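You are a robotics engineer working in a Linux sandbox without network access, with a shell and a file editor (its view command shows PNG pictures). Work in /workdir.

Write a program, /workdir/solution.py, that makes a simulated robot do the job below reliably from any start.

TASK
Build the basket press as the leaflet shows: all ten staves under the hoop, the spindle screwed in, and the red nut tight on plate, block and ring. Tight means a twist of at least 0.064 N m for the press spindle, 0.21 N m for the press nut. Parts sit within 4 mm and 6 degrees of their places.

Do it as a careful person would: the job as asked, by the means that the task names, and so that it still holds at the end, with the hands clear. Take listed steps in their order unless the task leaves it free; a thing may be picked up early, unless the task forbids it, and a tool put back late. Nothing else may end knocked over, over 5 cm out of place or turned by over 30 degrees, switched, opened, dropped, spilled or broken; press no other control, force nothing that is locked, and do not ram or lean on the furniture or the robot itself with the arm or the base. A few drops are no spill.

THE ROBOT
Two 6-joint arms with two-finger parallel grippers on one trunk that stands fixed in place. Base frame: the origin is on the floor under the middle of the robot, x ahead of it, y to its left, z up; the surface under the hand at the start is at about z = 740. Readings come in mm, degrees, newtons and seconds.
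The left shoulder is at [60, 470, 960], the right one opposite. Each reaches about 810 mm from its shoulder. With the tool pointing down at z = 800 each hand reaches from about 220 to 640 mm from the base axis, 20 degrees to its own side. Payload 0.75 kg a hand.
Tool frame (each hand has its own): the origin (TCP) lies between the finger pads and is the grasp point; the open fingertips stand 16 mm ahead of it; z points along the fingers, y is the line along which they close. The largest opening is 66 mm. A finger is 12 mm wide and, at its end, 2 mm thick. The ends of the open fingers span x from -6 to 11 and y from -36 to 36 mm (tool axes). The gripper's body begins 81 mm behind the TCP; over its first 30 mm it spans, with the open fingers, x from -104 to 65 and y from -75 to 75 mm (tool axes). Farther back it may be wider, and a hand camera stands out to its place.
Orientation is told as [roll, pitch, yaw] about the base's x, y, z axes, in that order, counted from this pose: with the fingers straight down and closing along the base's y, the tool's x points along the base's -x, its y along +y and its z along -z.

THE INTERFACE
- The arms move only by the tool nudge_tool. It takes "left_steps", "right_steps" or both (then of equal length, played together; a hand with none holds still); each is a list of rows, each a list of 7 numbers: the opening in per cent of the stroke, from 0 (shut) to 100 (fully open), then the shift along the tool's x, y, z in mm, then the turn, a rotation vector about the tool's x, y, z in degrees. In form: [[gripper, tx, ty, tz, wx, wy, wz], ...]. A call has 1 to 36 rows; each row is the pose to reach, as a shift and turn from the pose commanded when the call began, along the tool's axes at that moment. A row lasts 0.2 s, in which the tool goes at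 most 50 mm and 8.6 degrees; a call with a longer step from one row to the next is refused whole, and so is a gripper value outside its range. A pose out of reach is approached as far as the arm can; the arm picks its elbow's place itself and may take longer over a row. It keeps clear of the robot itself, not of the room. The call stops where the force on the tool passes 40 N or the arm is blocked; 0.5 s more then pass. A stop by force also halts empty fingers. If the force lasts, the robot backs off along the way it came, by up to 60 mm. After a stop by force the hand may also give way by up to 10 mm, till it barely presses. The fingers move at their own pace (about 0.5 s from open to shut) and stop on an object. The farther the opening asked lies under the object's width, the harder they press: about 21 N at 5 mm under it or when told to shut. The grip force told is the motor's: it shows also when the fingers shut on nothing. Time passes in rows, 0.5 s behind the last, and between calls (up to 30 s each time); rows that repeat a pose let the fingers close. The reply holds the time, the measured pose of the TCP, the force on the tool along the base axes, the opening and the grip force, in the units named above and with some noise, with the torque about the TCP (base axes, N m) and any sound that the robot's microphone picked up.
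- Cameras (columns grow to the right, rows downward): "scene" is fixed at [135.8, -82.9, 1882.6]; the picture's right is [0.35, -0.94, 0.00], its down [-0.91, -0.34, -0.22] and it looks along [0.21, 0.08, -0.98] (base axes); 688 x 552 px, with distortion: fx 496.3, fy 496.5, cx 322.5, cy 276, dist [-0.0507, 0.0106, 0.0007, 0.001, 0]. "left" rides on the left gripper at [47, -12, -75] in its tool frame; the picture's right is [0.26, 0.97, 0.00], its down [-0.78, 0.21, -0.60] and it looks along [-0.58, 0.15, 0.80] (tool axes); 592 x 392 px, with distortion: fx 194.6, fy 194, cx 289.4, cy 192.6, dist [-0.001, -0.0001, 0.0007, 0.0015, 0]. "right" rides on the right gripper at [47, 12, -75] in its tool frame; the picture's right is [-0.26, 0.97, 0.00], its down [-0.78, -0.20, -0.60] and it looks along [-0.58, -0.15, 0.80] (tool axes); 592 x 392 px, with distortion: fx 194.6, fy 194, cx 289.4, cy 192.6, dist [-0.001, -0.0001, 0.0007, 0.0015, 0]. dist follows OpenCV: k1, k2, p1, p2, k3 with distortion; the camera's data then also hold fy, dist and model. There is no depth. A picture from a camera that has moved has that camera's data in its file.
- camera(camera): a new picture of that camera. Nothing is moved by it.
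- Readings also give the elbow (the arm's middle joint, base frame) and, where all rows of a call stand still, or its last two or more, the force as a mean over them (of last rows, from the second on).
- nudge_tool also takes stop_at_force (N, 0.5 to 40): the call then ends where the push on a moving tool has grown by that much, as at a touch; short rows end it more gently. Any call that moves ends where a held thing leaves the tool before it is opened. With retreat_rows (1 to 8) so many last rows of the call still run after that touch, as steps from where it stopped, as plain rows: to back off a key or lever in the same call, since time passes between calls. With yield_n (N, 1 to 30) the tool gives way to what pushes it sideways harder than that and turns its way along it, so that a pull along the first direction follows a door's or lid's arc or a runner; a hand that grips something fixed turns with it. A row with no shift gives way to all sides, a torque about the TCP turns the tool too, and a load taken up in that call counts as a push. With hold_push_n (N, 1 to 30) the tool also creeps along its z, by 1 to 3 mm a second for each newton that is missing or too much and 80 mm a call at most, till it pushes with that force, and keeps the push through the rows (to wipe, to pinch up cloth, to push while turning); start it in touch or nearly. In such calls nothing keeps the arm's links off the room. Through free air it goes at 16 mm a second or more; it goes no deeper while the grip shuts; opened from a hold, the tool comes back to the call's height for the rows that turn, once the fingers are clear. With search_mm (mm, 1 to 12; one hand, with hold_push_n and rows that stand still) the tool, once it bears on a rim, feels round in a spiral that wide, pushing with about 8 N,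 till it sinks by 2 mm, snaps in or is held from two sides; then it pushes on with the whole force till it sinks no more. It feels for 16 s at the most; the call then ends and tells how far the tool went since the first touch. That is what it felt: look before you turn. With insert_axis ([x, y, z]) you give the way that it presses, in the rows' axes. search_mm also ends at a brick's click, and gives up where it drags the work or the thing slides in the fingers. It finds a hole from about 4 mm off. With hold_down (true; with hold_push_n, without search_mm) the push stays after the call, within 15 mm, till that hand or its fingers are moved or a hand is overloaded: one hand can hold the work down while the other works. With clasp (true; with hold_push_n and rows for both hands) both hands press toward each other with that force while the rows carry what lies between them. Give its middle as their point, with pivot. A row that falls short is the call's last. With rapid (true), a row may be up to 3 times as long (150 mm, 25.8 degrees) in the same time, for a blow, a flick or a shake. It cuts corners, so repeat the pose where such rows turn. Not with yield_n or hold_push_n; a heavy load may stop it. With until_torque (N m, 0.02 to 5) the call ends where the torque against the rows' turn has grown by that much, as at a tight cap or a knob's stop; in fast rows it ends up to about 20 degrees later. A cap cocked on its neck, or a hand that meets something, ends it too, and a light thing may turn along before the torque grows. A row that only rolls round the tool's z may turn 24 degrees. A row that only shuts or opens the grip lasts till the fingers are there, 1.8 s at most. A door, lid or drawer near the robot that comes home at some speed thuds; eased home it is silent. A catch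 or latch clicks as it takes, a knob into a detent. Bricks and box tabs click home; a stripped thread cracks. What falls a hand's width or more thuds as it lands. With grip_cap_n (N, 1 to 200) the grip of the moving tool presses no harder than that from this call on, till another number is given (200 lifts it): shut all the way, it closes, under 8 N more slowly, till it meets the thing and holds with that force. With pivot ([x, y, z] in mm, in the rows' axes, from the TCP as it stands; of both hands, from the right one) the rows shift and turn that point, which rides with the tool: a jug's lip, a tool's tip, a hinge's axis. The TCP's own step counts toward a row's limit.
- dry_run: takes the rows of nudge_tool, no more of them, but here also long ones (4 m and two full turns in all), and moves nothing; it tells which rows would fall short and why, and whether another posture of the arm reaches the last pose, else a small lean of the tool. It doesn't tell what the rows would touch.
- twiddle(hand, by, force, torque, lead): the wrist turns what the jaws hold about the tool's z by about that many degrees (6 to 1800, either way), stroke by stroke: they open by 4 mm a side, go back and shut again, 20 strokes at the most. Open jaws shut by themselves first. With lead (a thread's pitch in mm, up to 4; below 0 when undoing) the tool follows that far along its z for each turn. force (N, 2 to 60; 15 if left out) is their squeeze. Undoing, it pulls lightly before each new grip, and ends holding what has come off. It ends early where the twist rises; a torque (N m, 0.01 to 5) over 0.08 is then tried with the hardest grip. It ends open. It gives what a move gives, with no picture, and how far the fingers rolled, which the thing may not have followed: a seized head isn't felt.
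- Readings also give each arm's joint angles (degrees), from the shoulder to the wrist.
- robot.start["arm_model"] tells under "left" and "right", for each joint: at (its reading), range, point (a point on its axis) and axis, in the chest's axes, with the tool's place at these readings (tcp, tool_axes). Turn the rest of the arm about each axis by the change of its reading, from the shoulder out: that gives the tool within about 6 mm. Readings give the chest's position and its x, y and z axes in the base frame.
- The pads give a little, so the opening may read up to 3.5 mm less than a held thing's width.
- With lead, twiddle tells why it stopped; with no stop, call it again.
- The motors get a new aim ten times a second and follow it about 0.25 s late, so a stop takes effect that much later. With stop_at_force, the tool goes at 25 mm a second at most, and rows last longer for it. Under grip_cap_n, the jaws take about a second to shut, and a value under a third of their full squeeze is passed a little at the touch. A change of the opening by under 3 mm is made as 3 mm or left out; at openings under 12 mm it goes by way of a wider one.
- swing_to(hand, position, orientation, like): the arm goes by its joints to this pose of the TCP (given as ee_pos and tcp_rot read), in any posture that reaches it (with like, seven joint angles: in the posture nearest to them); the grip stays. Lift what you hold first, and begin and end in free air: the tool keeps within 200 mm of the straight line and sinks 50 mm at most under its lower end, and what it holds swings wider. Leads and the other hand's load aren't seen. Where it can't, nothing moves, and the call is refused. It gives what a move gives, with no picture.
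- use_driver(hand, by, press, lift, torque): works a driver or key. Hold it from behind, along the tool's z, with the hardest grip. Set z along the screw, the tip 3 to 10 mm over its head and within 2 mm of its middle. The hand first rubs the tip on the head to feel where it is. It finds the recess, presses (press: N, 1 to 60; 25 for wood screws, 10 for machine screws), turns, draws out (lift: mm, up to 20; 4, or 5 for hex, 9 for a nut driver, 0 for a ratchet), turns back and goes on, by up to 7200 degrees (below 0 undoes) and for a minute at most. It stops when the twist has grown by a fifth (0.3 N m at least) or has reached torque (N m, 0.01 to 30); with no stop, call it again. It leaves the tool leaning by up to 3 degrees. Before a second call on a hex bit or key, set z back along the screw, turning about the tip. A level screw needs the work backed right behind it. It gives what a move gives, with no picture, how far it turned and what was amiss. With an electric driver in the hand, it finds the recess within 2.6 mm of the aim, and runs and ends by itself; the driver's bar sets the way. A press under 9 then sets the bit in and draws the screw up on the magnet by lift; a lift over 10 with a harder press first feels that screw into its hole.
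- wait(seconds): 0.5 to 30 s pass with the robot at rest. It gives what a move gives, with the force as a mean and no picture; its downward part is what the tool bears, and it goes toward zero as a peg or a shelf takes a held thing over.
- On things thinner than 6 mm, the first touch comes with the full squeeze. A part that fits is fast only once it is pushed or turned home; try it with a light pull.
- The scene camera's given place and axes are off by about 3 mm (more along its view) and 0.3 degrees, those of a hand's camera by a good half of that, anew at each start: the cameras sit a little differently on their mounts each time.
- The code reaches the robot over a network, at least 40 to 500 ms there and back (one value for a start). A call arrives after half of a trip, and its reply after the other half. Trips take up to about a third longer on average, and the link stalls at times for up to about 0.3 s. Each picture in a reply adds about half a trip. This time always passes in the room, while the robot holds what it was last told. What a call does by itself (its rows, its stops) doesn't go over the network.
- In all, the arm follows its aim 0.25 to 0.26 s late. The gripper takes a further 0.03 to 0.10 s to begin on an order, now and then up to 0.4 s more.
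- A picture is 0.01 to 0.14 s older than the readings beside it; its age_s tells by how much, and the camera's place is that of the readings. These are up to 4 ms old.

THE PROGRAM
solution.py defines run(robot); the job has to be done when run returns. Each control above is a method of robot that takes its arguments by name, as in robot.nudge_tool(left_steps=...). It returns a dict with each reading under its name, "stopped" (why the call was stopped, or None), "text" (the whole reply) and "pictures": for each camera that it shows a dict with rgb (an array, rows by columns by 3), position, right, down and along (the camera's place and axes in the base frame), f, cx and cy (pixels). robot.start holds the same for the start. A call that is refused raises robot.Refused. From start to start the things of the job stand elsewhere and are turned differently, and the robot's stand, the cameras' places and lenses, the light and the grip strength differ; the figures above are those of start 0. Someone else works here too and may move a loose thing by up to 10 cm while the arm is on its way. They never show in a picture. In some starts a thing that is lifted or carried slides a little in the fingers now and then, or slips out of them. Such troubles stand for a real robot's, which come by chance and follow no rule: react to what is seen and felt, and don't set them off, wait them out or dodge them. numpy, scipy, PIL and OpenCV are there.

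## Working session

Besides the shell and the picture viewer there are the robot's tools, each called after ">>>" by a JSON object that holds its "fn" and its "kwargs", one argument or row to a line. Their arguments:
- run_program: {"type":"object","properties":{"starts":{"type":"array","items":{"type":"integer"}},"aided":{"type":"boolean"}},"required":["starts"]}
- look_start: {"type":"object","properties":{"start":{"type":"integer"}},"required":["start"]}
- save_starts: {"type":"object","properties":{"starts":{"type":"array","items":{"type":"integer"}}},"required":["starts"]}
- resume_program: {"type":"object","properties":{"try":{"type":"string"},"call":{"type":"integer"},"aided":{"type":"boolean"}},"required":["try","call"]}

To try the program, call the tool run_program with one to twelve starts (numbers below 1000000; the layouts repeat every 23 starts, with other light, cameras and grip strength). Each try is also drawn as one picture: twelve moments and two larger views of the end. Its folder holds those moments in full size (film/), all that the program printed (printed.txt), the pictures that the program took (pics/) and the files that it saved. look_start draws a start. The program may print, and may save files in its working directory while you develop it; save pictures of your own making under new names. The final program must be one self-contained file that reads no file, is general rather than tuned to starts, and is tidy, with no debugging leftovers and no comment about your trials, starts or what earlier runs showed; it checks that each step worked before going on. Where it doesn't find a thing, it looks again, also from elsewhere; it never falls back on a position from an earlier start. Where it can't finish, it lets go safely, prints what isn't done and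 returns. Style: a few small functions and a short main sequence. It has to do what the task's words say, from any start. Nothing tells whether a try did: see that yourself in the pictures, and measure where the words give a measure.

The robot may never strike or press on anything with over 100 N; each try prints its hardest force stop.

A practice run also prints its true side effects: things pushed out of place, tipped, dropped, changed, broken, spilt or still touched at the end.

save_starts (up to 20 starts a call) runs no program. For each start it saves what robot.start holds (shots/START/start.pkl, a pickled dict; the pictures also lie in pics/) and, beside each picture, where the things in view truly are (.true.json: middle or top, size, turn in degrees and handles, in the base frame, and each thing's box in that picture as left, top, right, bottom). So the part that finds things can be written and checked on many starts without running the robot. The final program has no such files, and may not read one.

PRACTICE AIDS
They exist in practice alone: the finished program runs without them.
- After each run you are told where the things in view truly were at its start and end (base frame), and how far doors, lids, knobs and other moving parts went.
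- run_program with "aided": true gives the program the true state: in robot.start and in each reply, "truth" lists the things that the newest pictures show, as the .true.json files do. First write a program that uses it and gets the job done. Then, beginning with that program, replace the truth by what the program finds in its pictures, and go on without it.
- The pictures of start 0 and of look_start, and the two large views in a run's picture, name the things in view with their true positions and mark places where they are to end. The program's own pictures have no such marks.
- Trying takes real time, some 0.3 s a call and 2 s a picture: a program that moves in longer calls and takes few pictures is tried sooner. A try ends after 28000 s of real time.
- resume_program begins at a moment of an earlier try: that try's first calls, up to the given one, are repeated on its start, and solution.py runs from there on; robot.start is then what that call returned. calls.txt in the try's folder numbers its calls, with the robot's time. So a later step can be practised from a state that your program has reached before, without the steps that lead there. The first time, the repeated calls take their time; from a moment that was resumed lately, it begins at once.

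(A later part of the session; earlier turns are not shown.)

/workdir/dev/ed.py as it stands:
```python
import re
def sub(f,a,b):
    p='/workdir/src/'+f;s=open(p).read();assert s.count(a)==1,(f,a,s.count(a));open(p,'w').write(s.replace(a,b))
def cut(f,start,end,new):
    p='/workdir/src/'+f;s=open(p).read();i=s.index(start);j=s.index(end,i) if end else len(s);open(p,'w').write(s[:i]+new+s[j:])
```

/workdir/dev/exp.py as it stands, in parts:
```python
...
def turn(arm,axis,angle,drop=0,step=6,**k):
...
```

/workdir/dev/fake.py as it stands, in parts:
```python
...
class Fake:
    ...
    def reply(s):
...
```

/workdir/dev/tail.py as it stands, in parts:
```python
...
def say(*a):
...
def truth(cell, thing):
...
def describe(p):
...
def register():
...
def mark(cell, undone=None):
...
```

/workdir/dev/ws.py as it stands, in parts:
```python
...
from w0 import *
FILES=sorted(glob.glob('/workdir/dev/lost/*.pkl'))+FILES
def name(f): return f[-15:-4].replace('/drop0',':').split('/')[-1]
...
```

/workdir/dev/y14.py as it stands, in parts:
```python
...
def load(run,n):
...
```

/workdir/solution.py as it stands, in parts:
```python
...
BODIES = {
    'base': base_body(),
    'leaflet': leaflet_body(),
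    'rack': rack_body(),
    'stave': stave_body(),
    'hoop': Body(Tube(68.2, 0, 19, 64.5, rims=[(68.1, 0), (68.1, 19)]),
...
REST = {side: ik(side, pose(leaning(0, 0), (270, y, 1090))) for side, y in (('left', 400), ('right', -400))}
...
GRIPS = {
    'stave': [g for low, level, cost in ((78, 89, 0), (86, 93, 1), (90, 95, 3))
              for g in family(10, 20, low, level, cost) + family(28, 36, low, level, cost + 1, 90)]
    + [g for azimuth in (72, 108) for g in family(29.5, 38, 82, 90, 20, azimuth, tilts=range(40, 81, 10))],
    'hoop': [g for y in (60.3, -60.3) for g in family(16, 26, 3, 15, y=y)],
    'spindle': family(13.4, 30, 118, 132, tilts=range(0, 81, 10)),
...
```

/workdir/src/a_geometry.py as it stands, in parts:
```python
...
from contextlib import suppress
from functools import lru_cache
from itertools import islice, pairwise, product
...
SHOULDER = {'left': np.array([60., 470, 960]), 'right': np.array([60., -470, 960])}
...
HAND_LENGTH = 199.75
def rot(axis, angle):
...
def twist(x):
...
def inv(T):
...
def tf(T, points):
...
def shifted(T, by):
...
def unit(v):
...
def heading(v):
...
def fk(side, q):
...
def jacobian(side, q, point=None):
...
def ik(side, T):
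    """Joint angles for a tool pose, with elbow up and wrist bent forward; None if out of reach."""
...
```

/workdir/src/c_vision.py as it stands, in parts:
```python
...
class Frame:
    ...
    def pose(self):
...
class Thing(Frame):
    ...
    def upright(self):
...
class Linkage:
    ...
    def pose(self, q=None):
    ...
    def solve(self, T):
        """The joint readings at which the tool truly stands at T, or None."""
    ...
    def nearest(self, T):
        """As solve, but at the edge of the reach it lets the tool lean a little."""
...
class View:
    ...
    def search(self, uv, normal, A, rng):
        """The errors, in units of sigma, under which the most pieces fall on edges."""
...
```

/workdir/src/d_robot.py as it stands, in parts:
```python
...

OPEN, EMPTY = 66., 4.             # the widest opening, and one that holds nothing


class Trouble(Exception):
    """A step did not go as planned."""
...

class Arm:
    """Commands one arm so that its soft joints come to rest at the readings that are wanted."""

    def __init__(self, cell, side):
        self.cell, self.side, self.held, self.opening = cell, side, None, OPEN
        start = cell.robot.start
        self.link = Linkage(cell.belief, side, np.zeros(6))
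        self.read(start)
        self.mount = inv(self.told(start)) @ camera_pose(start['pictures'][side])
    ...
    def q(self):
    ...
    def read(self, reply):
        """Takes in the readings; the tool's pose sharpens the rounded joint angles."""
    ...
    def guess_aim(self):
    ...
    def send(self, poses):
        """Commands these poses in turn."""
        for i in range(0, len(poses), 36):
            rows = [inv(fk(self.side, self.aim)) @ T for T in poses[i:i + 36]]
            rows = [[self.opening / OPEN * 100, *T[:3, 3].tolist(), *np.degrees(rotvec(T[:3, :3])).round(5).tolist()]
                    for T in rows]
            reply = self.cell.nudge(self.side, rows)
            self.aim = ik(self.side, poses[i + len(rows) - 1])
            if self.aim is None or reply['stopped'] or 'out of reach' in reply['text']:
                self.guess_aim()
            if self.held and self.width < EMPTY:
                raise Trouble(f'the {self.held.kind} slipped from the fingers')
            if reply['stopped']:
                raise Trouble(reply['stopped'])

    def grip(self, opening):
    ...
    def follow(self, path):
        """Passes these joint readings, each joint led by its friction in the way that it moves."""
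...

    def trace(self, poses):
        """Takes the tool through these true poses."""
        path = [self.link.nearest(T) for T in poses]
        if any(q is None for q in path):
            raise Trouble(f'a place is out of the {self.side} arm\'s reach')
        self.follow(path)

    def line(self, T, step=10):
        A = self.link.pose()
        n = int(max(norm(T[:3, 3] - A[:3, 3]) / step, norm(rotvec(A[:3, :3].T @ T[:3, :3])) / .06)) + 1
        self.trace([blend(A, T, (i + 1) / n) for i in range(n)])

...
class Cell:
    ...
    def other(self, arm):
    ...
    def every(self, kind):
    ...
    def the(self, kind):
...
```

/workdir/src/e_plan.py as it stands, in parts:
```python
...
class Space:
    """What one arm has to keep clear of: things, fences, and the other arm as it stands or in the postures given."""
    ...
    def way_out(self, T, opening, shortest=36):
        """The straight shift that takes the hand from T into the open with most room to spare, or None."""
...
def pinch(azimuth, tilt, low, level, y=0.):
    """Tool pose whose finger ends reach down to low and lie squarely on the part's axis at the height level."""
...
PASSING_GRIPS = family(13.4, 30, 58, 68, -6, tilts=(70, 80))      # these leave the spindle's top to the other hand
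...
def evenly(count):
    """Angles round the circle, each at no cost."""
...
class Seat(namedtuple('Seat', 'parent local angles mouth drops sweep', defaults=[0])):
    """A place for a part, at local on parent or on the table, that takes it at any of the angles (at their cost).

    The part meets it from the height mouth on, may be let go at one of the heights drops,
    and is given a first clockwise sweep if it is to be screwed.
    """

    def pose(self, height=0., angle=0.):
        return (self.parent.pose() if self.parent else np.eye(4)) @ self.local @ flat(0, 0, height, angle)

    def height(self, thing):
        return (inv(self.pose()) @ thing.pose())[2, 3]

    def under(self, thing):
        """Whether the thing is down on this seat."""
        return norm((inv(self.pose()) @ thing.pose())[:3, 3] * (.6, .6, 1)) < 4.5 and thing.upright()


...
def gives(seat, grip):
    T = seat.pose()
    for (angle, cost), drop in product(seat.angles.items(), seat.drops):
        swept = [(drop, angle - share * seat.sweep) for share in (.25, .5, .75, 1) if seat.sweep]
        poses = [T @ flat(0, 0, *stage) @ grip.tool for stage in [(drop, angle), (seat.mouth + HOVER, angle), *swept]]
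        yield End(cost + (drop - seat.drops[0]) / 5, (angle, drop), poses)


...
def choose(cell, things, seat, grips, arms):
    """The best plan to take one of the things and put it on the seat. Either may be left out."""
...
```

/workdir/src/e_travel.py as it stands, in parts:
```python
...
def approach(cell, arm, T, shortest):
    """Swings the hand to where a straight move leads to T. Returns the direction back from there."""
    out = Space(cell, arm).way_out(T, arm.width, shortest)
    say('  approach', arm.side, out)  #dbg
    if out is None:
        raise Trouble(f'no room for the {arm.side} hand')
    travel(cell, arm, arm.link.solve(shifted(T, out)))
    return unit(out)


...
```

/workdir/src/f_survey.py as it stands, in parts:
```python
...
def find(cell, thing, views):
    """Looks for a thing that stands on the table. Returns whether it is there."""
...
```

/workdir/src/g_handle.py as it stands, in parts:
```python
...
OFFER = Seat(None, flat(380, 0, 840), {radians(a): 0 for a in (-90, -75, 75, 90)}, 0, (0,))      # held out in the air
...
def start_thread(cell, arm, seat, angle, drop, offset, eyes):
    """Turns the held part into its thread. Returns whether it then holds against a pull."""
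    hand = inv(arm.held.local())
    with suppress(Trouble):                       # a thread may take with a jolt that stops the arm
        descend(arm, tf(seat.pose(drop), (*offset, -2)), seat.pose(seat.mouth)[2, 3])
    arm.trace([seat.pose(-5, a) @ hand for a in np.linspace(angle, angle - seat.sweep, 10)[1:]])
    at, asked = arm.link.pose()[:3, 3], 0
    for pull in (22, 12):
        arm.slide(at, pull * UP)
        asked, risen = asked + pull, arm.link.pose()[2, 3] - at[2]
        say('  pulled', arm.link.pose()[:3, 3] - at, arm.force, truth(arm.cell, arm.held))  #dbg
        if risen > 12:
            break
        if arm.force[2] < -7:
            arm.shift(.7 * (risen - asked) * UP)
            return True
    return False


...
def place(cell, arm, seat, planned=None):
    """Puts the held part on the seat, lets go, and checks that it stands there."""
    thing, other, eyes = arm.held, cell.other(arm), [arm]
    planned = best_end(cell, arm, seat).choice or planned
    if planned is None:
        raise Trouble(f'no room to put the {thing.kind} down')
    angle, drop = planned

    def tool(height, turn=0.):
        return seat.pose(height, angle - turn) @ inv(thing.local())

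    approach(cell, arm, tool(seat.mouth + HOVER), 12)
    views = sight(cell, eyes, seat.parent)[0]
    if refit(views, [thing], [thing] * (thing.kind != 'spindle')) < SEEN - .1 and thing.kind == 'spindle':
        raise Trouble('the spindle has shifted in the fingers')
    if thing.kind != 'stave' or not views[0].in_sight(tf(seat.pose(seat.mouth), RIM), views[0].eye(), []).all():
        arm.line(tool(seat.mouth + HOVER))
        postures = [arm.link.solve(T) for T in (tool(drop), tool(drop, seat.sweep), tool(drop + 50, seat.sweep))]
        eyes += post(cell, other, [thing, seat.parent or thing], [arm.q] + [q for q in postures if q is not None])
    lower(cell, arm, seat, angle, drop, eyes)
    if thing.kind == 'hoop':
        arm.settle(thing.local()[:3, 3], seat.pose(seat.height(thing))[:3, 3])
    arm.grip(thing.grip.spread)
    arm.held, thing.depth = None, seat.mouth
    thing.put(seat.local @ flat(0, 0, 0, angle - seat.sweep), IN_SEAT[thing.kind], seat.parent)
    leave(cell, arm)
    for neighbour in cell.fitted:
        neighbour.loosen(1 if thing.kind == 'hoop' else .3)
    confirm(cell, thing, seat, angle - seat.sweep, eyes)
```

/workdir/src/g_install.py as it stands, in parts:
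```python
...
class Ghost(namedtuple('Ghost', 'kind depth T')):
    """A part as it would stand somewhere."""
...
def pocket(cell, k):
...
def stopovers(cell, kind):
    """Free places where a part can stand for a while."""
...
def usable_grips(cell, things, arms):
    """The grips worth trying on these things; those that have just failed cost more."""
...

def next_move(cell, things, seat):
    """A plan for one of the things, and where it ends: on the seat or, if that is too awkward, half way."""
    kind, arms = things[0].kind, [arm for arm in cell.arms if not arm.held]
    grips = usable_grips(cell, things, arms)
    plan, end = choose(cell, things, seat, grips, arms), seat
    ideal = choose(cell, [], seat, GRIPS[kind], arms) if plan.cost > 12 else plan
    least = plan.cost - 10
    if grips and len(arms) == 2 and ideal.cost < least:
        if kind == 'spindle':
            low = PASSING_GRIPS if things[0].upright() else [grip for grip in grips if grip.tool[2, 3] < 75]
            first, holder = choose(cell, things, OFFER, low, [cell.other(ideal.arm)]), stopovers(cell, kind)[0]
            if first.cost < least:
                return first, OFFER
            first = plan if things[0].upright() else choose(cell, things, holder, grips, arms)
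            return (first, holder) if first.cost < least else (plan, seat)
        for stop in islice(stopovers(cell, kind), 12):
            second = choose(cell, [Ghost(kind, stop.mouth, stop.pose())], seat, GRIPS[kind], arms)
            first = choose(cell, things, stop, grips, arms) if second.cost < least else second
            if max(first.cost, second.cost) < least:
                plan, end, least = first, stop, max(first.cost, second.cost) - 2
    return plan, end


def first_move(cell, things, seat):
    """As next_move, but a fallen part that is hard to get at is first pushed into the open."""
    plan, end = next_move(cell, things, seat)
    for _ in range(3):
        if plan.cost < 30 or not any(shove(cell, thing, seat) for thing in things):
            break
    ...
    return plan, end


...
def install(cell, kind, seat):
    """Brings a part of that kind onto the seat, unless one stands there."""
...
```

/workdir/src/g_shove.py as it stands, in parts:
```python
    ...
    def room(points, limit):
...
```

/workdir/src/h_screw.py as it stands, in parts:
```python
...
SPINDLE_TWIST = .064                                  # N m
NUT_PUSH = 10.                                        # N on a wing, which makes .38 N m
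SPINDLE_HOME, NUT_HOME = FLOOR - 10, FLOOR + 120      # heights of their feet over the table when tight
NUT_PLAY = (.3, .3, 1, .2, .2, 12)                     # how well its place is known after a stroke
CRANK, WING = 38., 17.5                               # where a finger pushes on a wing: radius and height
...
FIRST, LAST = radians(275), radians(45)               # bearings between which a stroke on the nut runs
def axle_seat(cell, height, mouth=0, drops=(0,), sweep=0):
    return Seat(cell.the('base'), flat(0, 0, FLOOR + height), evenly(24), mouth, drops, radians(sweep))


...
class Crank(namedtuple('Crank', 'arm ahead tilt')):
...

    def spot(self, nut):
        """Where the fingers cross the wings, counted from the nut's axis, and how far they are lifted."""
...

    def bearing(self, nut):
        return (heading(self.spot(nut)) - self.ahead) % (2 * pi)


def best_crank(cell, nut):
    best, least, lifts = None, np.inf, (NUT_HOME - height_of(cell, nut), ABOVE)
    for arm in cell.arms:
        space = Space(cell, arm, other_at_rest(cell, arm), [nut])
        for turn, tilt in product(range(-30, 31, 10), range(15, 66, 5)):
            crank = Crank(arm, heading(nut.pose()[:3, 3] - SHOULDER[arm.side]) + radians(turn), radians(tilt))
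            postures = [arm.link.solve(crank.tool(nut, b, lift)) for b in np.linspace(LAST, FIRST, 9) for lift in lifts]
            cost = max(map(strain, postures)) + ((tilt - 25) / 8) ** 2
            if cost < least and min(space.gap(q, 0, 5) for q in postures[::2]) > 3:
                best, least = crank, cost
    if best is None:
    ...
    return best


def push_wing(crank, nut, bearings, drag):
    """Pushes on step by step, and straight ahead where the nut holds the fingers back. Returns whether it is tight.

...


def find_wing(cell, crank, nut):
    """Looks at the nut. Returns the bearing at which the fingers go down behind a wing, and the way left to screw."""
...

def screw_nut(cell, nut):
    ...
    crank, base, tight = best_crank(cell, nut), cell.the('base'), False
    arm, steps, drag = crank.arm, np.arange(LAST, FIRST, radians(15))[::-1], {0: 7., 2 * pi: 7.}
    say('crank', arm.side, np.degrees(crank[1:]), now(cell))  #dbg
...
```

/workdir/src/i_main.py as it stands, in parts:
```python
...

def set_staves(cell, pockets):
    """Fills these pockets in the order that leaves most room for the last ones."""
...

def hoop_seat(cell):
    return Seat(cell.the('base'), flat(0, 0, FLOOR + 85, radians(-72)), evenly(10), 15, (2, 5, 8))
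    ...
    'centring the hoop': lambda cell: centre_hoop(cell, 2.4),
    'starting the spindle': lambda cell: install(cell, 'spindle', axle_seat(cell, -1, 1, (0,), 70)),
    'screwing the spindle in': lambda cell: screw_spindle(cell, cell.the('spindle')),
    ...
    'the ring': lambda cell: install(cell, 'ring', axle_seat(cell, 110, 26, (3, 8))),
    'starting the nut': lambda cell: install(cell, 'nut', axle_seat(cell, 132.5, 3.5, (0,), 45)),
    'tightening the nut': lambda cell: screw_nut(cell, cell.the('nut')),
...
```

```bash
cd /workdir; cp -r src /tmp/src_bak_9; sed -n 133,145p src/c_vision.py; cat > /tmp/e1.py <<'EOF'
import sys;sys.path.insert(0,'/workdir/dev')
from ed import *
sub('d_robot.py',"""OPEN, EMPTY = 66., 4.             # the widest opening, and one that holds nothing
""","""OPEN, EMPTY = 66., 4.             # the widest opening, and one that holds nothing
GIVE = radians([.85, .4, .35, .75, .5, 0]) / 1000     # how far the joints yield to one N mm
STRAIGHT = radians(17)            # an elbow bent less than this may snap through
""")
sub('d_robot.py',"""        \"\"\"Commands these poses in turn.\"\"\"
""","""        \"\"\"Commands these poses in turn.\"\"\"
        if any(q is None or q[2] < min(STRAIGHT, self.aim[2] - .01) for q in (ik(self.side, T) for T in poses)):
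            raise Trouble(f'a place is out of the {self.side} arm\\'s reach')
""")
sub('d_robot.py',"""            if self.aim is None or reply['stopped'] or""","""            if reply['stopped'] or""")
cut('d_robot.py',"    def trace(self, poses):","    def line(",'''    def trace(self, poses, push=(0, 0, 0)):
        """Takes the tool through these true poses, or aims so far beyond them that it would push with that force."""
        path = [self.link.nearest(T) for T in poses]
        if any(q is None for q in path):
            raise Trouble(f'a place is out of the {self.side} arm\\'s reach')
        self.follow([q + GIVE * (push @ jacobian(self.side, q)[:3]) for q in path])

''')
cut('h_screw.py',"    def spot(self, nut):","def best_crank",'''    def bearing(self, nut):
        """Where the fingers cross the height of the wings."""
        tool = self.arm.link.pose()
        at = (tool @ inv(pinch(heading(tool[:, 2]), np.arccos(-tool[2, 2]), 0, WING)) - nut.pose())[:3, 3]
        return (heading(at) - self.ahead) % (2 * pi)

    def onward(self, nut):
        return -rot(2, self.ahead + self.bearing(nut))[:, 1]

    def push(self, nut):
        return -self.arm.force @ self.onward(nut)


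''')
cut('h_screw.py',"def push_wing(","def find_wing",'''def bear_on(crank, nut, drag):
    """Pushes ever harder on a wing that holds the fingers back. Returns whether the nut is tight."""
    force, at, net = 3, crank.bearing(nut), 0
    with suppress(Trouble):
        while at > LAST + radians(10) and force < 3 * NUT_PUSH and net < NUT_PUSH:
            crank.arm.trace([crank.tool(nut, at - radians(3))], force * crank.onward(nut))
            before, at = at, crank.bearing(nut)
            force += at > before - radians(6)
            net = max(net, crank.push(nut) - np.interp(at, *zip(*sorted(drag.items()))))
            say('  push %.0f at %.0f %.1f net %.1f' % (force, np.degrees(at), crank.push(nut), net), crank.arm.force, truth(crank.arm.cell, nut))  #dbg
    return net > .8 * NUT_PUSH


def push_wing(crank, nut, bearings, drag):
    """Pushes a wing on step by step. Returns whether the nut is tight.

    drag gathers, by bearing, the push that the joints' friction feigns while the nut turns freely.
    """
    for bearing in bearings:
        crank.arm.trace([crank.tool(nut, bearing + radians(a)) for a in (5, 0)])
        if crank.bearing(nut) > bearing + radians(11) or crank.push(nut) > drag.get(bearing, DRAG) + 4:
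            return bear_on(crank, nut, drag)
        drag[bearing] = min(drag.get(bearing, np.inf), crank.push(nut))
    return False


''')
sub('h_screw.py',"NUT_PUSH = 10.                                        # N on a wing, which makes .38 N m\n","NUT_PUSH = 9.5                                        # N on a wing, which makes .36 N m\nDRAG = 7.                                             # N that the joints' friction feigns at the most\n")
sub('h_screw.py',"np.arange(LAST, FIRST, radians(15))[::-1], {0: 7., 2 * pi: 7.}","np.arange(LAST, FIRST, radians(10))[::-1], {0: DRAG, 2 * pi: DRAG}")
sub('h_screw.py',"NUT_PLAY = (.3, .3, 1, .2, .2, 12)                     #","NUT_PLAY = (.3, .3, 1, .2, .2, 12)                    #")
EOF
python3 /tmp/e1.py; sed -n '/^def screw_nut/,$p' src/h_screw.py
```

```text
    def nearest(self, T):
        """As solve, but at the edge of the reach it lets the tool lean a little."""
        def miss(q):
            off = inv(T) @ self.pose(q)
            return np.r_[off[:3, 3], 30 * rotvec(off[:3, :3])]

        if (q := self.solve(T)) is not None:
            return q
        fit = least_squares(miss, self.q.clip(JOINT_LOW, JOINT_HIGH), bounds=(JOINT_LOW, JOINT_HIGH))
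        return fit.x if norm(fit.fun) < 3 else None


# ---------------------------------------------------------------- pictures
def screw_nut(cell, nut):
    """Pushes the nut's wings round, half a turn a stroke, till it is down and tight."""
    crank, base, tight = best_crank(cell, nut), cell.the('base'), False
    arm, steps, drag = crank.arm, np.arange(LAST, FIRST, radians(10))[::-1], {0: DRAG, 2 * pi: DRAG}
    say('crank', arm.side, np.degrees(crank[1:]), now(cell))  #dbg
    park(cell, cell.other(arm))
    leave(cell, arm)
    arm.grip(0)
    approach(cell, arm, crank.tool(nut, LAST, ABOVE), 6)
    arm.line(crank.tool(nut, LAST, ABOVE))
    for _ in range(24):
        entry, height = find_wing(cell, crank, nut)
        loose, bearings = height > 3.5, steps[steps < entry - .05]
        if tight and not loose:
            return
        arm.trace([crank.tool(nut, bearing, ABOVE) for bearing in np.linspace(LAST, entry, 9)]
                  + [crank.tool(nut, entry, lift) for lift in np.linspace(ABOVE, 0, 4)[1:]])
        if loose:
            arm.trace([crank.tool(nut, bearing) for bearing in bearings[:-1]])
        tight = push_wing(crank, nut, bearings[-1:] if loose else bearings, drag)
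        finger = crank.bearing(nut)
        back = min(finger + .25, FIRST)
        arm.trace([crank.tool(nut, back, lift) for lift in np.linspace(0, ABOVE, 4)]
                  + [crank.tool(nut, bearing, ABOVE) for bearing in np.linspace(back, LAST, 9) if tight])
        yaw = crank.ahead + finger - radians(18) - heading(base.pose()[:, 0])
        nut.put(flat(0, 0, NUT_HOME + max(height - PITCH / 2, 0), yaw), NUT_PLAY, base)
    raise Trouble('the nut is not tight')
```

```bash
cd /workdir/dev; cat > /tmp/e2.py <<'EOF'
import sys;sys.path.insert(0,'/workdir/dev')
from ed import *
sub('h_screw.py',"""            force += at > before - radians(6)
""","""            force += 1 if at > before - radians(6) else 0
""")
sub('h_screw.py',"np.linspace(back, LAST, 9) if tight])","np.linspace(back, LAST, 9) if finger > LAST + .2])")
EOF
python3 /tmp/e2.py; cat > y18.py <<'EOF'
"y18.py RUNPREFIXES: least commanded elbow angles"
from lib import *
import re,glob,sys,os
register()
for d in sorted(sum([glob.glob('/workdir/runs/%s*'%a) for a in sys.argv[1:]],[])):
    if not os.path.exists(d+'/ck0000.pkl'): continue
    cell=pickle.load(open(d+'/ck0000.pkl','rb'));out=[]
    for n,name,k,r in pickle.load(open(d+'/log.pkl','rb')):
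        if name=='camera' or 'refused' in r: continue
        arm=cell.arms['right_steps' in k];side=arm.side;A=fk(side,arm.aim)
        qs=[ik(side,A@twist(np.r_[row[1:4],radians(row[4:])])) for row in k[side+'_steps']]
        arm.read(r);e=min(0 if q is None else np.degrees(q[2]) for q in qs);arm.aim=qs[-1]
        if arm.aim is None or r['stopped'] or 'out of reach' in r['text']: arm.guess_aim()
        if e<21: out.append('%d%s:%.0f/%.0f'%(n,side[0],e,np.degrees(arm.q[2])))
    if out: print(d[-2:],len(out),' '.join(out[:14]))
EOF
export OMP_NUM_THREADS=1 OPENBLAS_NUM_THREADS=1; python3 y18.py 045 047 048
```

```text
61 2 608r:16/19 610r:19/88
62 3 748r:0/16 749r:0/14 750r:0/15
85 12 99r:0/14 101r:17/34 792r:0/15 793r:0/14 794r:0/12 796r:14/10 798r:12/9 799r:11/7 800r:12/7 801r:12/8 802r:12/7 803r:12/7
88 1 577r:20/22
```

```bash
cd /workdir; cat > /tmp/e3.py <<'EOF'
import sys;sys.path.insert(0,'/workdir/dev')
from ed import *
sub('d_robot.py',"STRAIGHT = radians(17)            # an elbow bent less than this may snap through\n","STRETCH = 604.                    # the longest way from shoulder to wrist at which the elbow stays bent\n")
sub('d_robot.py',"""        if any(q is None or q[2] < min(STRAIGHT, self.aim[2] - .01) for q in (ik(self.side, T) for T in poses)):
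            raise Trouble(f'a place is out of the {self.side} arm\\'s reach')
""","""        poses = [within_reach(self.side, T) for T in poses]
""")
sub('d_robot.py',"class Arm:",'''def within_reach(side, T):
    """The tool pose, drawn toward the shoulder as far as it takes to keep the elbow from snapping through."""
    out = tf(T, (0, 0, -HAND_LENGTH)) - SHOULDER[side]
    return shifted(T, min(STRETCH - norm(out), 0) * unit(out))


class Arm:''')
EOF
python3 /tmp/e3.py; cd dev; cat > y19.py <<'EOF'
"y19.py RUNPREFIXES: spindle plans at the start of that step"
from y14 import *
import re,glob
for d in sorted(sum([glob.glob('/workdir/runs/%s*'%a) for a in sys.argv[1:]],[])):
    txt=open(d+'/o.txt').read();m=re.search(r"(\d+) STEP \['starting the spindle",txt)
    if not m: continue
    cell=load(d.split('/')[-1],int(m[1]));seat=axle_seat(cell,-1,1,(0,),70);sp=[cell.the('spindle')];G=GRIPS['spindle']
    for arm in cell.arms: arm.link.q=REST[arm.side].copy();arm.opening=arm.width=OPEN
    def el(p): return '-' if not p.arm else describe(p)[:-8].replace('/w13','')+' e%.0f'%min(np.degrees(p.arm.link.solve(T)[2]) for T in p.give.poses)
    part=txt[m.end():];part=part[:part.find('STEP')]
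    print(d[-2:],int(d[-2:])%23,seat.pose()[:2,3].round(),sp[0].pose()[:2,3].round(),'|',*[el(choose(cell,sp,seat,G,[a])) for a in cell.arms],'| ideal',*[el(choose(cell,[],seat,G,[a])) for a in cell.arms],'|',*re.findall(r'plan spindle (\w)',part),'aligns',len(re.findall('align',part)),'T',part.count('TROUBLE'),'pull',*re.findall(r'pulled \[.*?(\S+)\]',part))
EOF
export OMP_NUM_THREADS=1 OPENBLAS_NUM_THREADS=1; python3 y19.py 044 045 047 048
```

```text
46 0 [538.  39.] [ 479. -309.] | - R13/t50 e30 | ideal L1/t40 e51 R13/t50 e30 | R L aligns 1 T 0 pull 2.6
48 2 [535.  29.] [ 566. -363.] | - R5/t50 e38 | ideal L1/t40 e50 R4/t50 e38 | R aligns 1 T 0 pull 2.5
49 3 [541.  33.] [ 554. -245.] | - R9/t50 e34 | ideal L1/t40 e49 R9/t50 e34 | R aligns 1 T 0 pull 1.4
51 5 [592. -16.] [ 564. -265.] | - R4/t50 e39 | ideal L26/t70 e35 R4/t50 e39 | R aligns 2 T 0 pull -11.4
52 6 [542.  41.] [ 579. -309.] | - R16/t60 e42 | ideal L1/t40 e50 R15/t60 e42 | R L aligns 1 T 0 pull 2.1
53 7 [547.  37.] [ 641. -302.] | - R15/t60 e43 | ideal L1/t40 e45 R15/t60 e43 | R L aligns 1 T 0 pull 3.3
55 9 [540.  35.] [ 674. -232.] | - R12/t50 e31 | ideal L1/t40 e49 R11/t50 e31 | R aligns 1 T 0 pull 0.3
56 10 [547. 145.] [ 532. -237.] | - - | ideal L0/t20 e51 - | R L aligns 0 T 6 pull
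58 12 [553. -16.] [ 455. -352.] | - R1/t40 e41 | ideal L7/t50 e38 R1/t40 e41 | R aligns 2 T 0 pull 0.5
59 13 [535.  36.] [ 509. -342.] | - R6/t50 e34 | ideal L1/t40 e53 R5/t50 e34 | R aligns 9 T 0 pull 17.1 16.9 18.6 0.7
61 15 [544. -68.] [ 586. -408.] | - R0/t30 e51 | ideal L22/t60 e34 R0/t30 e51 | R aligns 3 T 0 pull 0.6
62 16 [599. -17.] [ 594. -391.] | - R7/t50 e33 | ideal - R7/t50 e33 | R L L R aligns 8 T 2 pull 17.8 0.5
63 17 [547.  82.] [ 593. -273.] | - - | ideal L0/t30 e48 - | R L aligns 1 T 0 pull 2.6
65 19 [542.  37.] [ 450. -334.] | - R10/t50 e30 | ideal L1/t40 e50 R9/t50 e30 | R aligns 1 T 0 pull 1.2
66 20 [541.  87.] [ 460. -183.] | - - | ideal L0/t30 e56 - | R L aligns 1 T 0 pull 6.2
67 21 [ 548. -161.] [ 595. -525.] | - R0/t20 e57 | ideal - R0/t20 e57 | R aligns 4 T 6 pull -3.9
68 22 [544.  29.] [ 640. -193.] | - R12/t50 e32 | ideal L1/t40 e46 R11/t50 e32 | R aligns 4 T 1 pull 0.6
69 0 [538.  38.] [ 478. -310.] | - R12/t50 e31 | ideal L1/t40 e51 R12/t50 e31 | R L aligns 1 T 0 pull -17.5
70 1 [546.  34.] [ 474. -314.] | - R16/t60 e38 | ideal L1/t40 e48 R16/t60 e38 | R L aligns 1 T 0 pull -13.1
71 2 [535.  30.] [ 568. -361.] | - R5/t50 e37 | ideal L1/t40 e50 R5/t50 e37 | R aligns 1 T 0 pull 0.8
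72 3 [541.  34.] [ 554. -244.] | - R8/t50 e34 | ideal L1/t40 e50 R8/t50 e34 | R aligns 1 T 0 pull 0.5
73 4 [543.  80.] [ 564. -311.] | - - | ideal L0/t30 e53 - | R L aligns 2 T 0 pull 0.9
74 5 [592. -16.] [ 564. -266.] | - R4/t50 e39 | ideal L26/t70 e35 R4/t50 e39 | R aligns 2 T 0 pull 2.8
75 6 [541.  40.] [ 579. -310.] | - R16/t70 e50 | ideal L1/t40 e50 R15/t70 e50 | R L aligns 1 T 0 pull 2.9
76 7 [547.  37.] [ 642. -302.] | - R16/t60 e35 | ideal L1/t40 e45 R15/t60 e35 | R L aligns 2 T 0 pull 1.9
77 8 [550. -59.] [ 566. -348.] | - R0/t30 e44 | ideal L15/t60 e36 R0/t30 e44 | R aligns 3 T 0 pull 1.8
78 9 [541.  36.] [ 677. -232.] | - R13/t50 e30 | ideal L1/t40 e49 R13/t50 e30 | R R L aligns 15 T 1 pull 6.1 12.6 27.2 -16.7
79 10 [547. 146.] [ 533. -236.] | - - | ideal L0/t20 e52 - | R L aligns 2 T 0 pull 3.4
80 11 [544. -66.] [ 640. -414.] | - R0/t30 e49 | ideal L14/t60 e34 R0/t30 e49 | R aligns 1 T 0 pull 4.1
81 12 [553. -17.] [ 455. -355.] | - R1/t40 e42 | ideal L8/t50 e37 R1/t40 e42 | R R aligns 15 T 1 pull 15.6 -2.8 15.3 9.7 19.5 12.4 2.2
82 13 [537.  37.] [ 511. -340.] | - R7/t50 e30 | ideal L1/t40 e52 R6/t50 e30 | R aligns 4 T 0 pull 11.7 20.6 0.6
83 14 [543.  35.] [ 539. -312.] | - R16/t70 e47 | ideal L1/t40 e48 R15/t70 e47 | R L aligns 2 T 0 pull 2.5
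85 16 [599. -16.] [ 594. -390.] | - R8/t50 e35 | ideal - R7/t50 e35 | R aligns 5 T 6 pull 5.3 11.3 14.4
86 17 [547.  83.] [ 593. -273.] | - - | ideal L0/t30 e48 - | R L aligns 2 T 0 pull 7.3
87 18 [538.  30.] [ 541. -341.] | - R6/t50 e36 | ideal L1/t40 e49 R5/t50 e36 | R R aligns 10 T 1 pull 13.8 3.9
88 19 [542.  37.] [ 450. -334.] | - R11/t50 e30 | ideal L1/t40 e50 R11/t50 e30 | R aligns 2 T 0 pull 0.3
89 20 [540.  87.] [ 460. -184.] | - - | ideal L0/t30 e56 - | R L aligns 2 T 0 pull 4.3
90 21 [ 548. -160.] [ 595. -525.] | - R0/t20 e58 | ideal - R0/t20 e58 | R aligns 1 T 0 pull 4.4
91 22 [544.  30.] [ 641. -192.] | - R13/t50 e31 | ideal L1/t40 e46 R12/t50 e31 | R L aligns 1 T 0 pull 1.3
```

```bash
cd /workdir/dev; cat > y20.py <<'EOF'
from y14 import *
import re,glob
for d in ['048_start85','047_start74','048_start81','048_start82','048_start80']:
    txt=open('/workdir/runs/'+d+'/o.txt').read();m=re.search(r"(\d+) STEP \['starting the spindle",txt)
    cell=load(d,int(m[1]));sp=[cell.the('spindle')];G=GRIPS['spindle']
    for arm in cell.arms: arm.link.q=REST[arm.side].copy();arm.opening=arm.width=OPEN
    for sw in (70,50):
        seat=axle_seat(cell,-1,1,(0,),sw);p=choose(cell,sp,seat,G,cell.arms)
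        print(d,sw,describe(p),[np.degrees(p.arm.link.solve(T)[[2,3,4]]).round().tolist() for T in p.give.poses])
EOF
export OMP_NUM_THREADS=1 OPENBLAS_NUM_THREADS=1; python3 y20.py; cd ..; python3 dev/o.py 048_start85 770 806 'leave|approach' | cut -c1-220; python3 dev/o.py 048_start81 690 900 'leave|approach' | grep -E "plan|align|down|pulled|TROUBLE" | cut -c1-170 | head -60
```

```text
048_start85 70 R8/w13/t50/z136/d0 [[37.0, 40.0, 54.0], [35.0, 39.0, 56.0], [53.0, 30.0, 35.0], [58.0, -2.0, 27.0], [53.0, -33.0, 35.0], [36.0, -43.0, 55.0]]
048_start85 50 R3/w13/t50/z136/d0 [[52.0, 32.0, 37.0], [50.0, 31.0, 39.0], [57.0, 14.0, 28.0], [57.0, -13.0, 28.0], [53.0, -33.0, 35.0], [43.0, -41.0, 48.0]]
047_start74 70 R4/w13/t50/z136/d0 [[42.0, 43.0, 50.0], [40.0, 41.0, 51.0], [56.0, 32.0, 31.0], [60.0, -2.0, 23.0], [55.0, -33.0, 33.0], [39.0, -43.0, 52.0]]
047_start74 50 R3/w13/t50/z136/d0 [[55.0, 34.0, 33.0], [53.0, 33.0, 35.0], [59.0, 15.0, 25.0], [59.0, -13.0, 24.0], [55.0, -33.0, 33.0], [46.0, -41.0, 45.0]]
048_start81 70 R1/w13/t40/z137/d0 [[48.0, 31.0, 56.0], [46.0, 30.0, 58.0], [57.0, 19.0, 43.0], [60.0, -3.0, 40.0], [55.0, -22.0, 47.0], [42.0, -32.0, 62.0]]
048_start81 50 R1/w13/t40/z137/d0 [[57.0, 21.0, 45.0], [55.0, 20.0, 47.0], [60.0, 7.0, 40.0], [59.0, -9.0, 41.0], [55.0, -22.0, 47.0], [47.0, -30.0, 57.0]]
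048_start82 70 R7/w13/t50/z136/d0 [[49.0, 45.0, 44.0], [48.0, 44.0, 45.0], [59.0, 28.0, 28.0], [60.0, -11.0, 26.0], [52.0, -34.0, 39.0], [30.0, -39.0, 61.0]]
048_start82 50 R3/w13/t50/z136/d0 [[49.0, 45.0, 44.0], [48.0, 44.0, 45.0], [57.0, 35.0, 32.0], [61.0, 12.0, 25.0], [60.0, -16.0, 27.0], [54.0, -32.0, 37.0]]
048_start80 70 R0/w13/t30/z137/d0 [[51.0, 22.0, 62.0], [49.0, 21.0, 64.0], [59.0, 13.0, 53.0], [61.0, 0.0, 49.0], [59.0, -12.0, 52.0], [52.0, -22.0, 61.0]]
048_start80 50 R0/w13/t30/z137/d0 [[58.0, 15.0, 54.0], [56.0, 14.0, 56.0], [61.0, 6.0, 50.0], [61.0, -4.0, 49.0], [59.0, -12.0, 52.0], [54.0, -19.0, 58.0]]
770 pulled [-1.8 -2.6 11.3] [4 4.4 -1.5]
774 base 12 .76* r368 l294 | spindle 1 .47* .53 .56* l13 | align [-4 -1 -2.9 0 0.7 -0]
779 base 12 .76* r365 l294 | spindle 1 .59* .53 l12 | align [-1.8 -0.9 -0.2 0.2 0.7 0.1]
782 down [1.2 0.6 2.7] 0.0 [6.6 2.6 1.2]
783 down [1.6 2 2.7] 3.7 [6 3 2.7]
784 down [2.3 3.1 2.8] 7.5 [3.4 2 4.6]
785 down [3.5 5.3 2.6] 11.1 [5.9 3.3 6.8]
787 pulled [-1.8 -1.2 14.4] [-4 -5.4 -1.7]
791 base 12 .77* r362 l293 | spindle 1 .35* .61* l13 | align [-11.2 0.6 -0.7 0.9 4.1 0.2]
795 REPLY nudge_tool stopped in row 2 (right hand): the held thing left the tool; the commanded pose is now the measured one [] | TROUBLE the spindle slipped from the fingers
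798 REFUSED nudge_tool row 1 steps farther than a row can; nothing moved | TROUBLE a move was refused: row 1 steps farther than a row can; nothing moved
799 REFUSED nudge_tool row 1 steps farther than a row can; nothing moved | TROUBLE a move was refused: row 1 steps farther than a row can; nothing moved
800 REFUSED nudge_tool row 1 steps farther than a row can; nothing moved | TROUBLE a move was refused: row 1 steps farther than a row can; nothing moved
801 REFUSED nudge_tool row 1 steps farther than a row can; nothing moved | TROUBLE a move was refused: row 1 steps farther than a row can; nothing moved
802 REFUSED nudge_tool row 1 steps farther than a row can; nothing moved | TROUBLE a move was refused: row 1 steps farther than a row can; nothing moved
803 REFUSED nudge_tool row 1 steps farther than a row can; nothing moved | END
690 pulled [0.5 -5.4 9.7] [-3.2 -3.7 -2]
691 pulled [0.7 -5.8 19.5] [-3.6 -4.4 -1.9]
695 base 12 .73* r359 l287 | spindle 1 .33* .37 .37 l14 | align [-3.7 1.8 0.6 0.4 0.8 0]
700 base 12 .71* .72 r360 l285 | spindle 1 .61* .50 l13 | align [-0.6 0.4 -0.4 0.2 0.5 0.2]
703 down [2 1.2 8.4] 5.3 [-0.7 0.1 0]
704 down [-1.4 -0.5 7] 4.8 [-1.9 -1.5 -2.2]
705 down [1 0 7] 5.8 [2.3 0.8 0.4]
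706 down [1.2 1.9 3.6] 1.6 [-6.1 -4.5 -1]
707 down [2.2 4.5 3.4] 6.0 [5.4 3.7 7]
708 down [3.3 6.3 3.4] 10.4 [3.9 3.3 8.6]
710 pulled [-1.9 -2.5 12.4] [-3.9 -4.5 -2.4]
711 TROUBLE the spindle does not go into its place
725 base 17 .62* .65 None l90 | holder 1 .22* .62* None l53 | spindle 1 .42* .63* l25 | align [1.4 2.7 4.5 -0.6 -2.6 0.1]
730 base 17 .68* .66 None l87 | holder 1 .63* .63 None l54 | spindle 1 .65* .72 l27 | align [3.4 -1.9 4.5 -0.4 -0.8 -0.3]
735 base 17 .68* .67 None l89 | holder 1 .63* .68 None l54 | spindle 1 .67* .68 l26 | align [0.3 -1.2 1.1 -0.2 -0.1 -0]
739 down [0.6 2.2 38.1] 3.2 [0.3 0.8 -0.8]
740 down [1.9 2.9 35.5] 5.5 [-0.7 -0.4 1]
741 down [2.1 3 31] 0.6 [0.4 0.1 0.7]
742 down [2.3 3.2 26.4] 0.3 [0 0.3 2.5]
743 down [4.2 1 26.1] 5.1 [2 0.4 12.8]
744 down [5.7 -0.7 25.3] 9.3 [0.2 0.2 16.2]
746 down [-1.8 -0.5 1.3] 0.0 [2.1 0.9 2.3]
747 down [-1.7 -0.5 1.4] 2.4 [1.5 2.3 3.9]
748 down [-0.4 -0.7 1.1] 4.5 [0.6 1.5 7.2]
749 down [0.6 -1.1 1.2] 6.7 [0.7 0.5 10.8]
750 down [1.1 -1.3 1.1] 8.7 [1.4 2.1 15.8]
751 down [2.1 -1 0.9] 10.7 [1.7 2 16.5]
764 holder 2 .64* .64 r125 | spindle 1 .38* .85* r34 | plan spindle R3/w13/t50/z136/d0 to seat
792 base 12 .74* r356 l282 | spindle 1 .44* .44 .44 l13 | align [-2.5 2.8 3.6 0.6 0.5 0.3]
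797 base 12 .75* r361 l282 | spindle 1 .56* .50 l13 | align [0.9 0.8 1.1 0 -0.3 -0.1]
801 down [0.6 0.8 6.3] 2.8 [4.2 2.1 -0.5]
802 down [3.1 1.1 4.5] 6.0 [6.9 2.4 0.5]
803 down [3.3 2.5 4.6] 11.1 [4.9 0.9 6.1]
805 pulled [-2.7 -0.6 2.2] [6.8 6.6 -14.4]
```

```bash
cd /workdir; cat > /tmp/e4.py <<'EOF'
import sys;sys.path.insert(0,'/workdir/dev')
from ed import *
sub('a_geometry.py',"from functools import","from copy import copy\nfrom functools import")
cut('i_main.py',"def set_staves(","def hoop_seat",'''def stave_order(cell, pockets):
    """The order that leaves most room for the last pockets, and leaves these to a hand that can fetch the staves."""
    staves = [t for t in cell.every('stave') if t not in cell.fitted]
    full = {k: t for k, t in product(pockets, staves) if pocket(cell, k).under(t)}
    loose = [t for t in staves if t not in full.values()]
    far = {arm: bool(loose) and choose(cell, loose, None, usable_grips(cell, loose, [arm]), [arm]).cost > 20
           for arm in cell.arms}
    order, left, bare = [], list(pockets), copy(cell)
    bare.things = [t for t in cell.things if t not in full.values()]

    def cost_as_last(k):
        bare.fences = cell.fences + [(BODIES['stave'], pocket(cell, j).pose()) for j in left if j != k]
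        return 15 * (k in full) + min(choose(bare, [], pocket(cell, k), GRIPS['stave'], [arm]).cost
                                      + far[arm] * (12 if order else 40) for arm in cell.arms)

    while left:
        order.insert(0, min(left, key=cost_as_last))
        left.remove(order[0])
    return order


def set_staves(cell, pockets):
    """Fills these pockets. After a mishap, staves may be moved from one of them to another to make room."""
    del cell.fitted[pockets[0]:]
    for k in stave_order(cell, pockets):
        say('POCKET', k, mark(cell))  #dbg
        install(cell, 'stave', pocket(cell, k))


''')
sub('i_main.py',"axle_seat(cell, -1, 1, (0,), 70)","axle_seat(cell, -1, 3.5, (0,), 35)")
sub('i_main.py',"axle_seat(cell, 132.5, 3.5, (0,), 45)","axle_seat(cell, 132.5, 3.5, (0,), 23)")
sub('e_plan.py',"    and is given a first clockwise sweep if it is to be screwed.","    and, if it is to be screwed, is turned back by sweep and then on as far the other way.")
sub('e_plan.py',"for share in (.25, .5, .75, 1) if seat.sweep]","for share in (-1, -.5, .5, 1) if seat.sweep]")
sub('g_handle.py',"""    arm.trace([seat.pose(-5, a) @ hand for a in np.linspace(angle, angle - seat.sweep, 10)[1:]])
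""","""    arm.trace([seat.pose(-5, angle + seat.sweep * share / 4) @ hand for share in (1, 2, 3, *range(4, -5, -1))])
""")
sub('g_handle.py',"""        postures = [arm.link.solve(T) for T in (tool(drop), tool(drop, seat.sweep), tool(drop + 50, seat.sweep))]
""","""        stages = (drop, 0), (drop, -seat.sweep), (drop, seat.sweep), (drop + 50, seat.sweep)
        postures = [arm.link.solve(tool(*stage)) for stage in stages]
""")
sub('e_travel.py',"""    out = Space(cell, arm).way_out(T, arm.width, shortest)
    say('  approach', arm.side, out)  #dbg
    if out is None:
""","""    space = Space(cell, arm)
    out = space.way_out(T, arm.width, shortest)
    out = space.way_out(T, arm.width) if out is None else out
    say('  approach', arm.side, out)  #dbg
    if out is None:
""")
cut('g_install.py',"def next_move(","def first_move",'''def spindle_move(cell, spindle, grips, seat, plan):
    """Passes the spindle to the other hand if that one is better placed, or stands a fallen one up in its holder."""
    ideal, holder = choose(cell, [], seat, GRIPS['spindle'], cell.arms), stopovers(cell, 'spindle')[0]
    if ideal.cost < plan.cost - (2.5 if spindle.upright() and ideal.arm is not plan.arm else 10):
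        low = PASSING_GRIPS if spindle.upright() else [grip for grip in grips if grip.tool[2, 3] < 75]
        if (first := choose(cell, [spindle], OFFER, low, [cell.other(ideal.arm)])).cost < max(plan.cost - 10, 8):
            return first, OFFER
        if not spindle.upright() and (first := choose(cell, [spindle], holder, grips, cell.arms)).cost < plan.cost - 10:
            return first, holder
    return plan, seat


def next_move(cell, things, seat):
    """A plan for one of the things, and where it ends: on the seat or, if that is too awkward, half way."""
    kind, arms = things[0].kind, [arm for arm in cell.arms if not arm.held]
    grips = usable_grips(cell, things, arms)
    plan, end = choose(cell, things, seat, grips, arms), seat
    if not grips or len(arms) < 2:
        return plan, end
    if kind == 'spindle':
        return spindle_move(cell, things[0], grips, seat, plan)
    least = plan.cost - 10
    if plan.cost > 12 and choose(cell, [], seat, GRIPS[kind], arms).cost < least:
        for stop in islice(stopovers(cell, kind), 12):
            second = choose(cell, [Ghost(kind, stop.mouth, stop.pose())], seat, GRIPS[kind], arms)
            first = choose(cell, things, stop, grips, arms) if second.cost < least else second
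            if max(first.cost, second.cost) < least:
                plan, end, least = first, stop, max(first.cost, second.cost) - 2
    return plan, end


''')
EOF
python3 /tmp/e4.py; cd dev; export OMP_NUM_THREADS=1 OPENBLAS_NUM_THREADS=1; python3 lint.py; cat > y21.py <<'EOF'
from y14 import *
import re,glob
for d in sorted(glob.glob('/workdir/runs/04[78]*')):
    txt=open(d+'/o.txt').read();m=re.search(r"(\d+) STEP \['starting the spindle",txt)
    if not m: continue
    cell=load(d.split('/')[-1],int(m[1]));seat=axle_seat(cell,-1,3.5,(0,),35)
    for arm in cell.arms: arm.link.q=REST[arm.side].copy();arm.opening=arm.width=OPEN
    p,end=next_move(cell,[cell.the('spindle')],seat);print(d[-2:],int(d[-2:])%23,describe(p),end is OFFER,end=' | ')
print()
for n in (432,643):
    cell=load('048_start84',n)
    for arm in cell.arms: arm.link.q=REST[arm.side].copy();arm.opening=arm.width=OPEN;arm.held=None
    print(n,len(cell.fitted),[k for k in range(10) if any(map(pocket(cell,k).under,cell.every('stave')))]);del cell.fitted[5:]
    print(stave_order(cell,range(5,10)))
EOF
python3 y21.py; grep -E "POCKET|TROUBLE" ../runs/048_start84/o.txt | cut -c1-100
```

```text
undefined set()
unused {'run'}
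unused methods []
2355 lines; over 120: 0
68 22 R3/w13/t70/z73/d0 True | 69 0 R1/w13/t70/z73/d0 True | 70 1 R1/w13/t70/z73/d0 True | 71 2 R2/w13/t70/z73/d0 True | 72 3 R2/w13/t70/z73/d0 True | 73 4 R1/w13/t70/z73/d0 True | 74 5 R11/w13/t50/z136/d0 False | 75 6 R2/w13/t70/z73/d0 True | 76 7 R2/w13/t70/z73/d0 True | 77 8 R0/w13/t30/z137/d0 False | 78 9 R3/w13/t70/z73/d0 True | 79 10 R1/w13/t70/z73/d0 True | 80 11 R0/w13/t30/z137/d0 False | 81 12 R1/w13/t40/z137/d0 False | 82 13 R1/w13/t70/z73/d0 True | 83 14 R2/w13/t70/z73/d0 True | 85 16 R20/w13/t50/z136/d0 False | 86 17 R2/w13/t70/z73/d0 True | 87 18 R1/w13/t70/z73/d0 True | 88 19 R1/w13/t70/z73/d0 True | 89 20 R1/w13/t70/z73/d0 True | 90 21 R0/w13/t20/z136/d0 False | 91 22 R3/w13/t70/z73/d0 True | 
432 7 [0, 1, 2, 3, 4, 6, 9]
[9, 6, 8, 7, 5]
643 9 [0, 1, 2, 3, 4, 5, 6, 8, 9]
[9, 8, 5, 7, 6]
  45 POCKET 0 t=197 cpu=55
 128 POCKET 1 t=374 cpu=67
 166 POCKET 2 t=460 cpu=73
 196 POCKET 3 t=525 cpu=77
 235 POCKET 4 t=599 cpu=86
 263 POCKET 9 t=658 cpu=96
 351 POCKET 8 t=831 cpu=112
 428 TROUBLE no room for the right hand t=1026 cpu=147
 432 POCKET 6 t=1042 cpu=156
 432 POCKET 5 t=1042 cpu=156
 516 POCKET 8 t=1214 cpu=180
 609 POCKET 7 t=1404 cpu=206
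 643 TROUBLE neither hand can bring the stave to its place t=1474 cpu=226
 647 POCKET 7 t=1503 cpu=230
 647 TROUBLE neither hand can bring the stave to its place t=1503 cpu=240
 650 POCKET 7 t=1533 cpu=244
 650 TROUBLE neither hand can bring the stave to its place t=1533 cpu=256
 653 POCKET 7 t=1566 cpu=259
 653 TROUBLE neither hand can bring the stave to its place t=1566 cpu=268
 656 POCKET 7 t=1595 cpu=271
 656 TROUBLE neither hand can bring the stave to its place t=1595 cpu=281
 659 POCKET 7 t=1624 cpu=284
 659 TROUBLE neither hand can bring the stave to its place t=1624 cpu=293
```

```bash
cd /workdir; python3 - <<'EOF'
import sys;sys.path.insert(0,'/workdir/dev')
from ed import *
sub('h_screw.py',"evenly(24), mouth, drops, radians(sweep))","evenly(72 if sweep else 24), mouth, drops, radians(sweep))")
EOF
cd dev; export OMP_NUM_THREADS=1 OPENBLAS_NUM_THREADS=1; sed -i 's/for sw in (70,50)/for sw in (35,30)/; s/-1,1,(0,)/-1,3.5,(0,)/' y20.py; time python3 y20.py
```

```text
048_start85 35 R8/w13/t50/z136/d0 [[58.0, -2.0, 27.0], [56.0, -2.0, 29.0], [37.0, 40.0, 54.0], [53.0, 30.0, 35.0], [53.0, -33.0, 35.0], [36.0, -43.0, 55.0]]
048_start85 30 R3/w13/t50/z136/d0 [[58.0, -2.0, 27.0], [56.0, -2.0, 29.0], [43.0, 38.0, 48.0], [54.0, 27.0, 33.0], [54.0, -30.0, 33.0], [43.0, -41.0, 48.0]]
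047_start74 35 R4/w13/t50/z136/d0 [[60.0, -2.0, 23.0], [58.0, -2.0, 26.0], [42.0, 43.0, 50.0], [56.0, 32.0, 31.0], [55.0, -33.0, 33.0], [39.0, -43.0, 52.0]]
047_start74 30 R3/w13/t50/z136/d0 [[60.0, -2.0, 23.0], [58.0, -2.0, 26.0], [47.0, 41.0, 44.0], [57.0, 28.0, 29.0], [56.0, -30.0, 30.0], [46.0, -41.0, 45.0]]
048_start81 35 R1/w13/t40/z137/d0 [[60.0, -3.0, 40.0], [58.0, -3.0, 42.0], [48.0, 31.0, 56.0], [57.0, 19.0, 43.0], [55.0, -22.0, 47.0], [42.0, -32.0, 62.0]]
048_start81 30 R1/w13/t40/z137/d0 [[60.0, -3.0, 40.0], [58.0, -3.0, 42.0], [51.0, 29.0, 52.0], [58.0, 16.0, 42.0], [56.0, -20.0, 45.0], [47.0, -30.0, 57.0]]
048_start82 35 R4/w13/t50/z136/d0 [[61.0, 0.0, 25.0], [59.0, 1.0, 27.0], [44.0, 47.0, 49.0], [57.0, 35.0, 32.0], [56.0, -30.0, 34.0], [39.0, -39.0, 54.0]]
048_start82 30 R3/w13/t50/z136/d0 [[61.0, 0.0, 25.0], [59.0, 1.0, 27.0], [49.0, 45.0, 44.0], [58.0, 32.0, 30.0], [57.0, -27.0, 32.0], [46.0, -37.0, 48.0]]
048_start80 35 R0/w13/t30/z137/d0 [[61.0, 0.0, 49.0], [59.0, 0.0, 52.0], [51.0, 22.0, 62.0], [59.0, 13.0, 53.0], [59.0, -12.0, 52.0], [52.0, -22.0, 61.0]]
048_start80 30 R0/w13/t30/z137/d0 [[61.0, 0.0, 49.0], [59.0, 0.0, 52.0], [54.0, 20.0, 59.0], [59.0, 11.0, 52.0], [60.0, -11.0, 51.0], [54.0, -19.0, 58.0]]
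real	0m4.357s
user	0m4.245s
sys	0m0.076s
```

```bash
cd /workdir; python3 - <<'EOF'
import sys;sys.path.insert(0,'/workdir/dev')
from ed import *
sub('i_main.py',"axle_seat(cell, -1, 3.5, (0,), 35)","axle_seat(cell, -1, 3.5, (0,), 30)")
EOF
export OMP_NUM_THREADS=1 OPENBLAS_NUM_THREADS=1; python3 dev/lint.py; time python3 dev/dry.py 2 | tail -8 | cut -c1-250; python3 dev/build.py
```

```text
undefined set()
unused {'run'}
unused methods []
2355 lines; over 120: 0
2 calls 674 cpu 81 #0  L10e/t50 #4  L4e/t20 #3  L2/t20 #1  L1/t30 #2  L2/t20 #9  L2/t20>485,35 R4/t50 #8  L2/t20>485,35 R2/t40 #7  L2/t40 #6  L1/t30 #5  L2/t20 hoop R10/w16/t40/d8 spindle R3/w13/t50 strokes left 100 L0/w13/t40 plate R9/w42/t50/d28 bl
2516 lines
real	1m21.776s
user	1m21.575s
sys	0m0.178s
```

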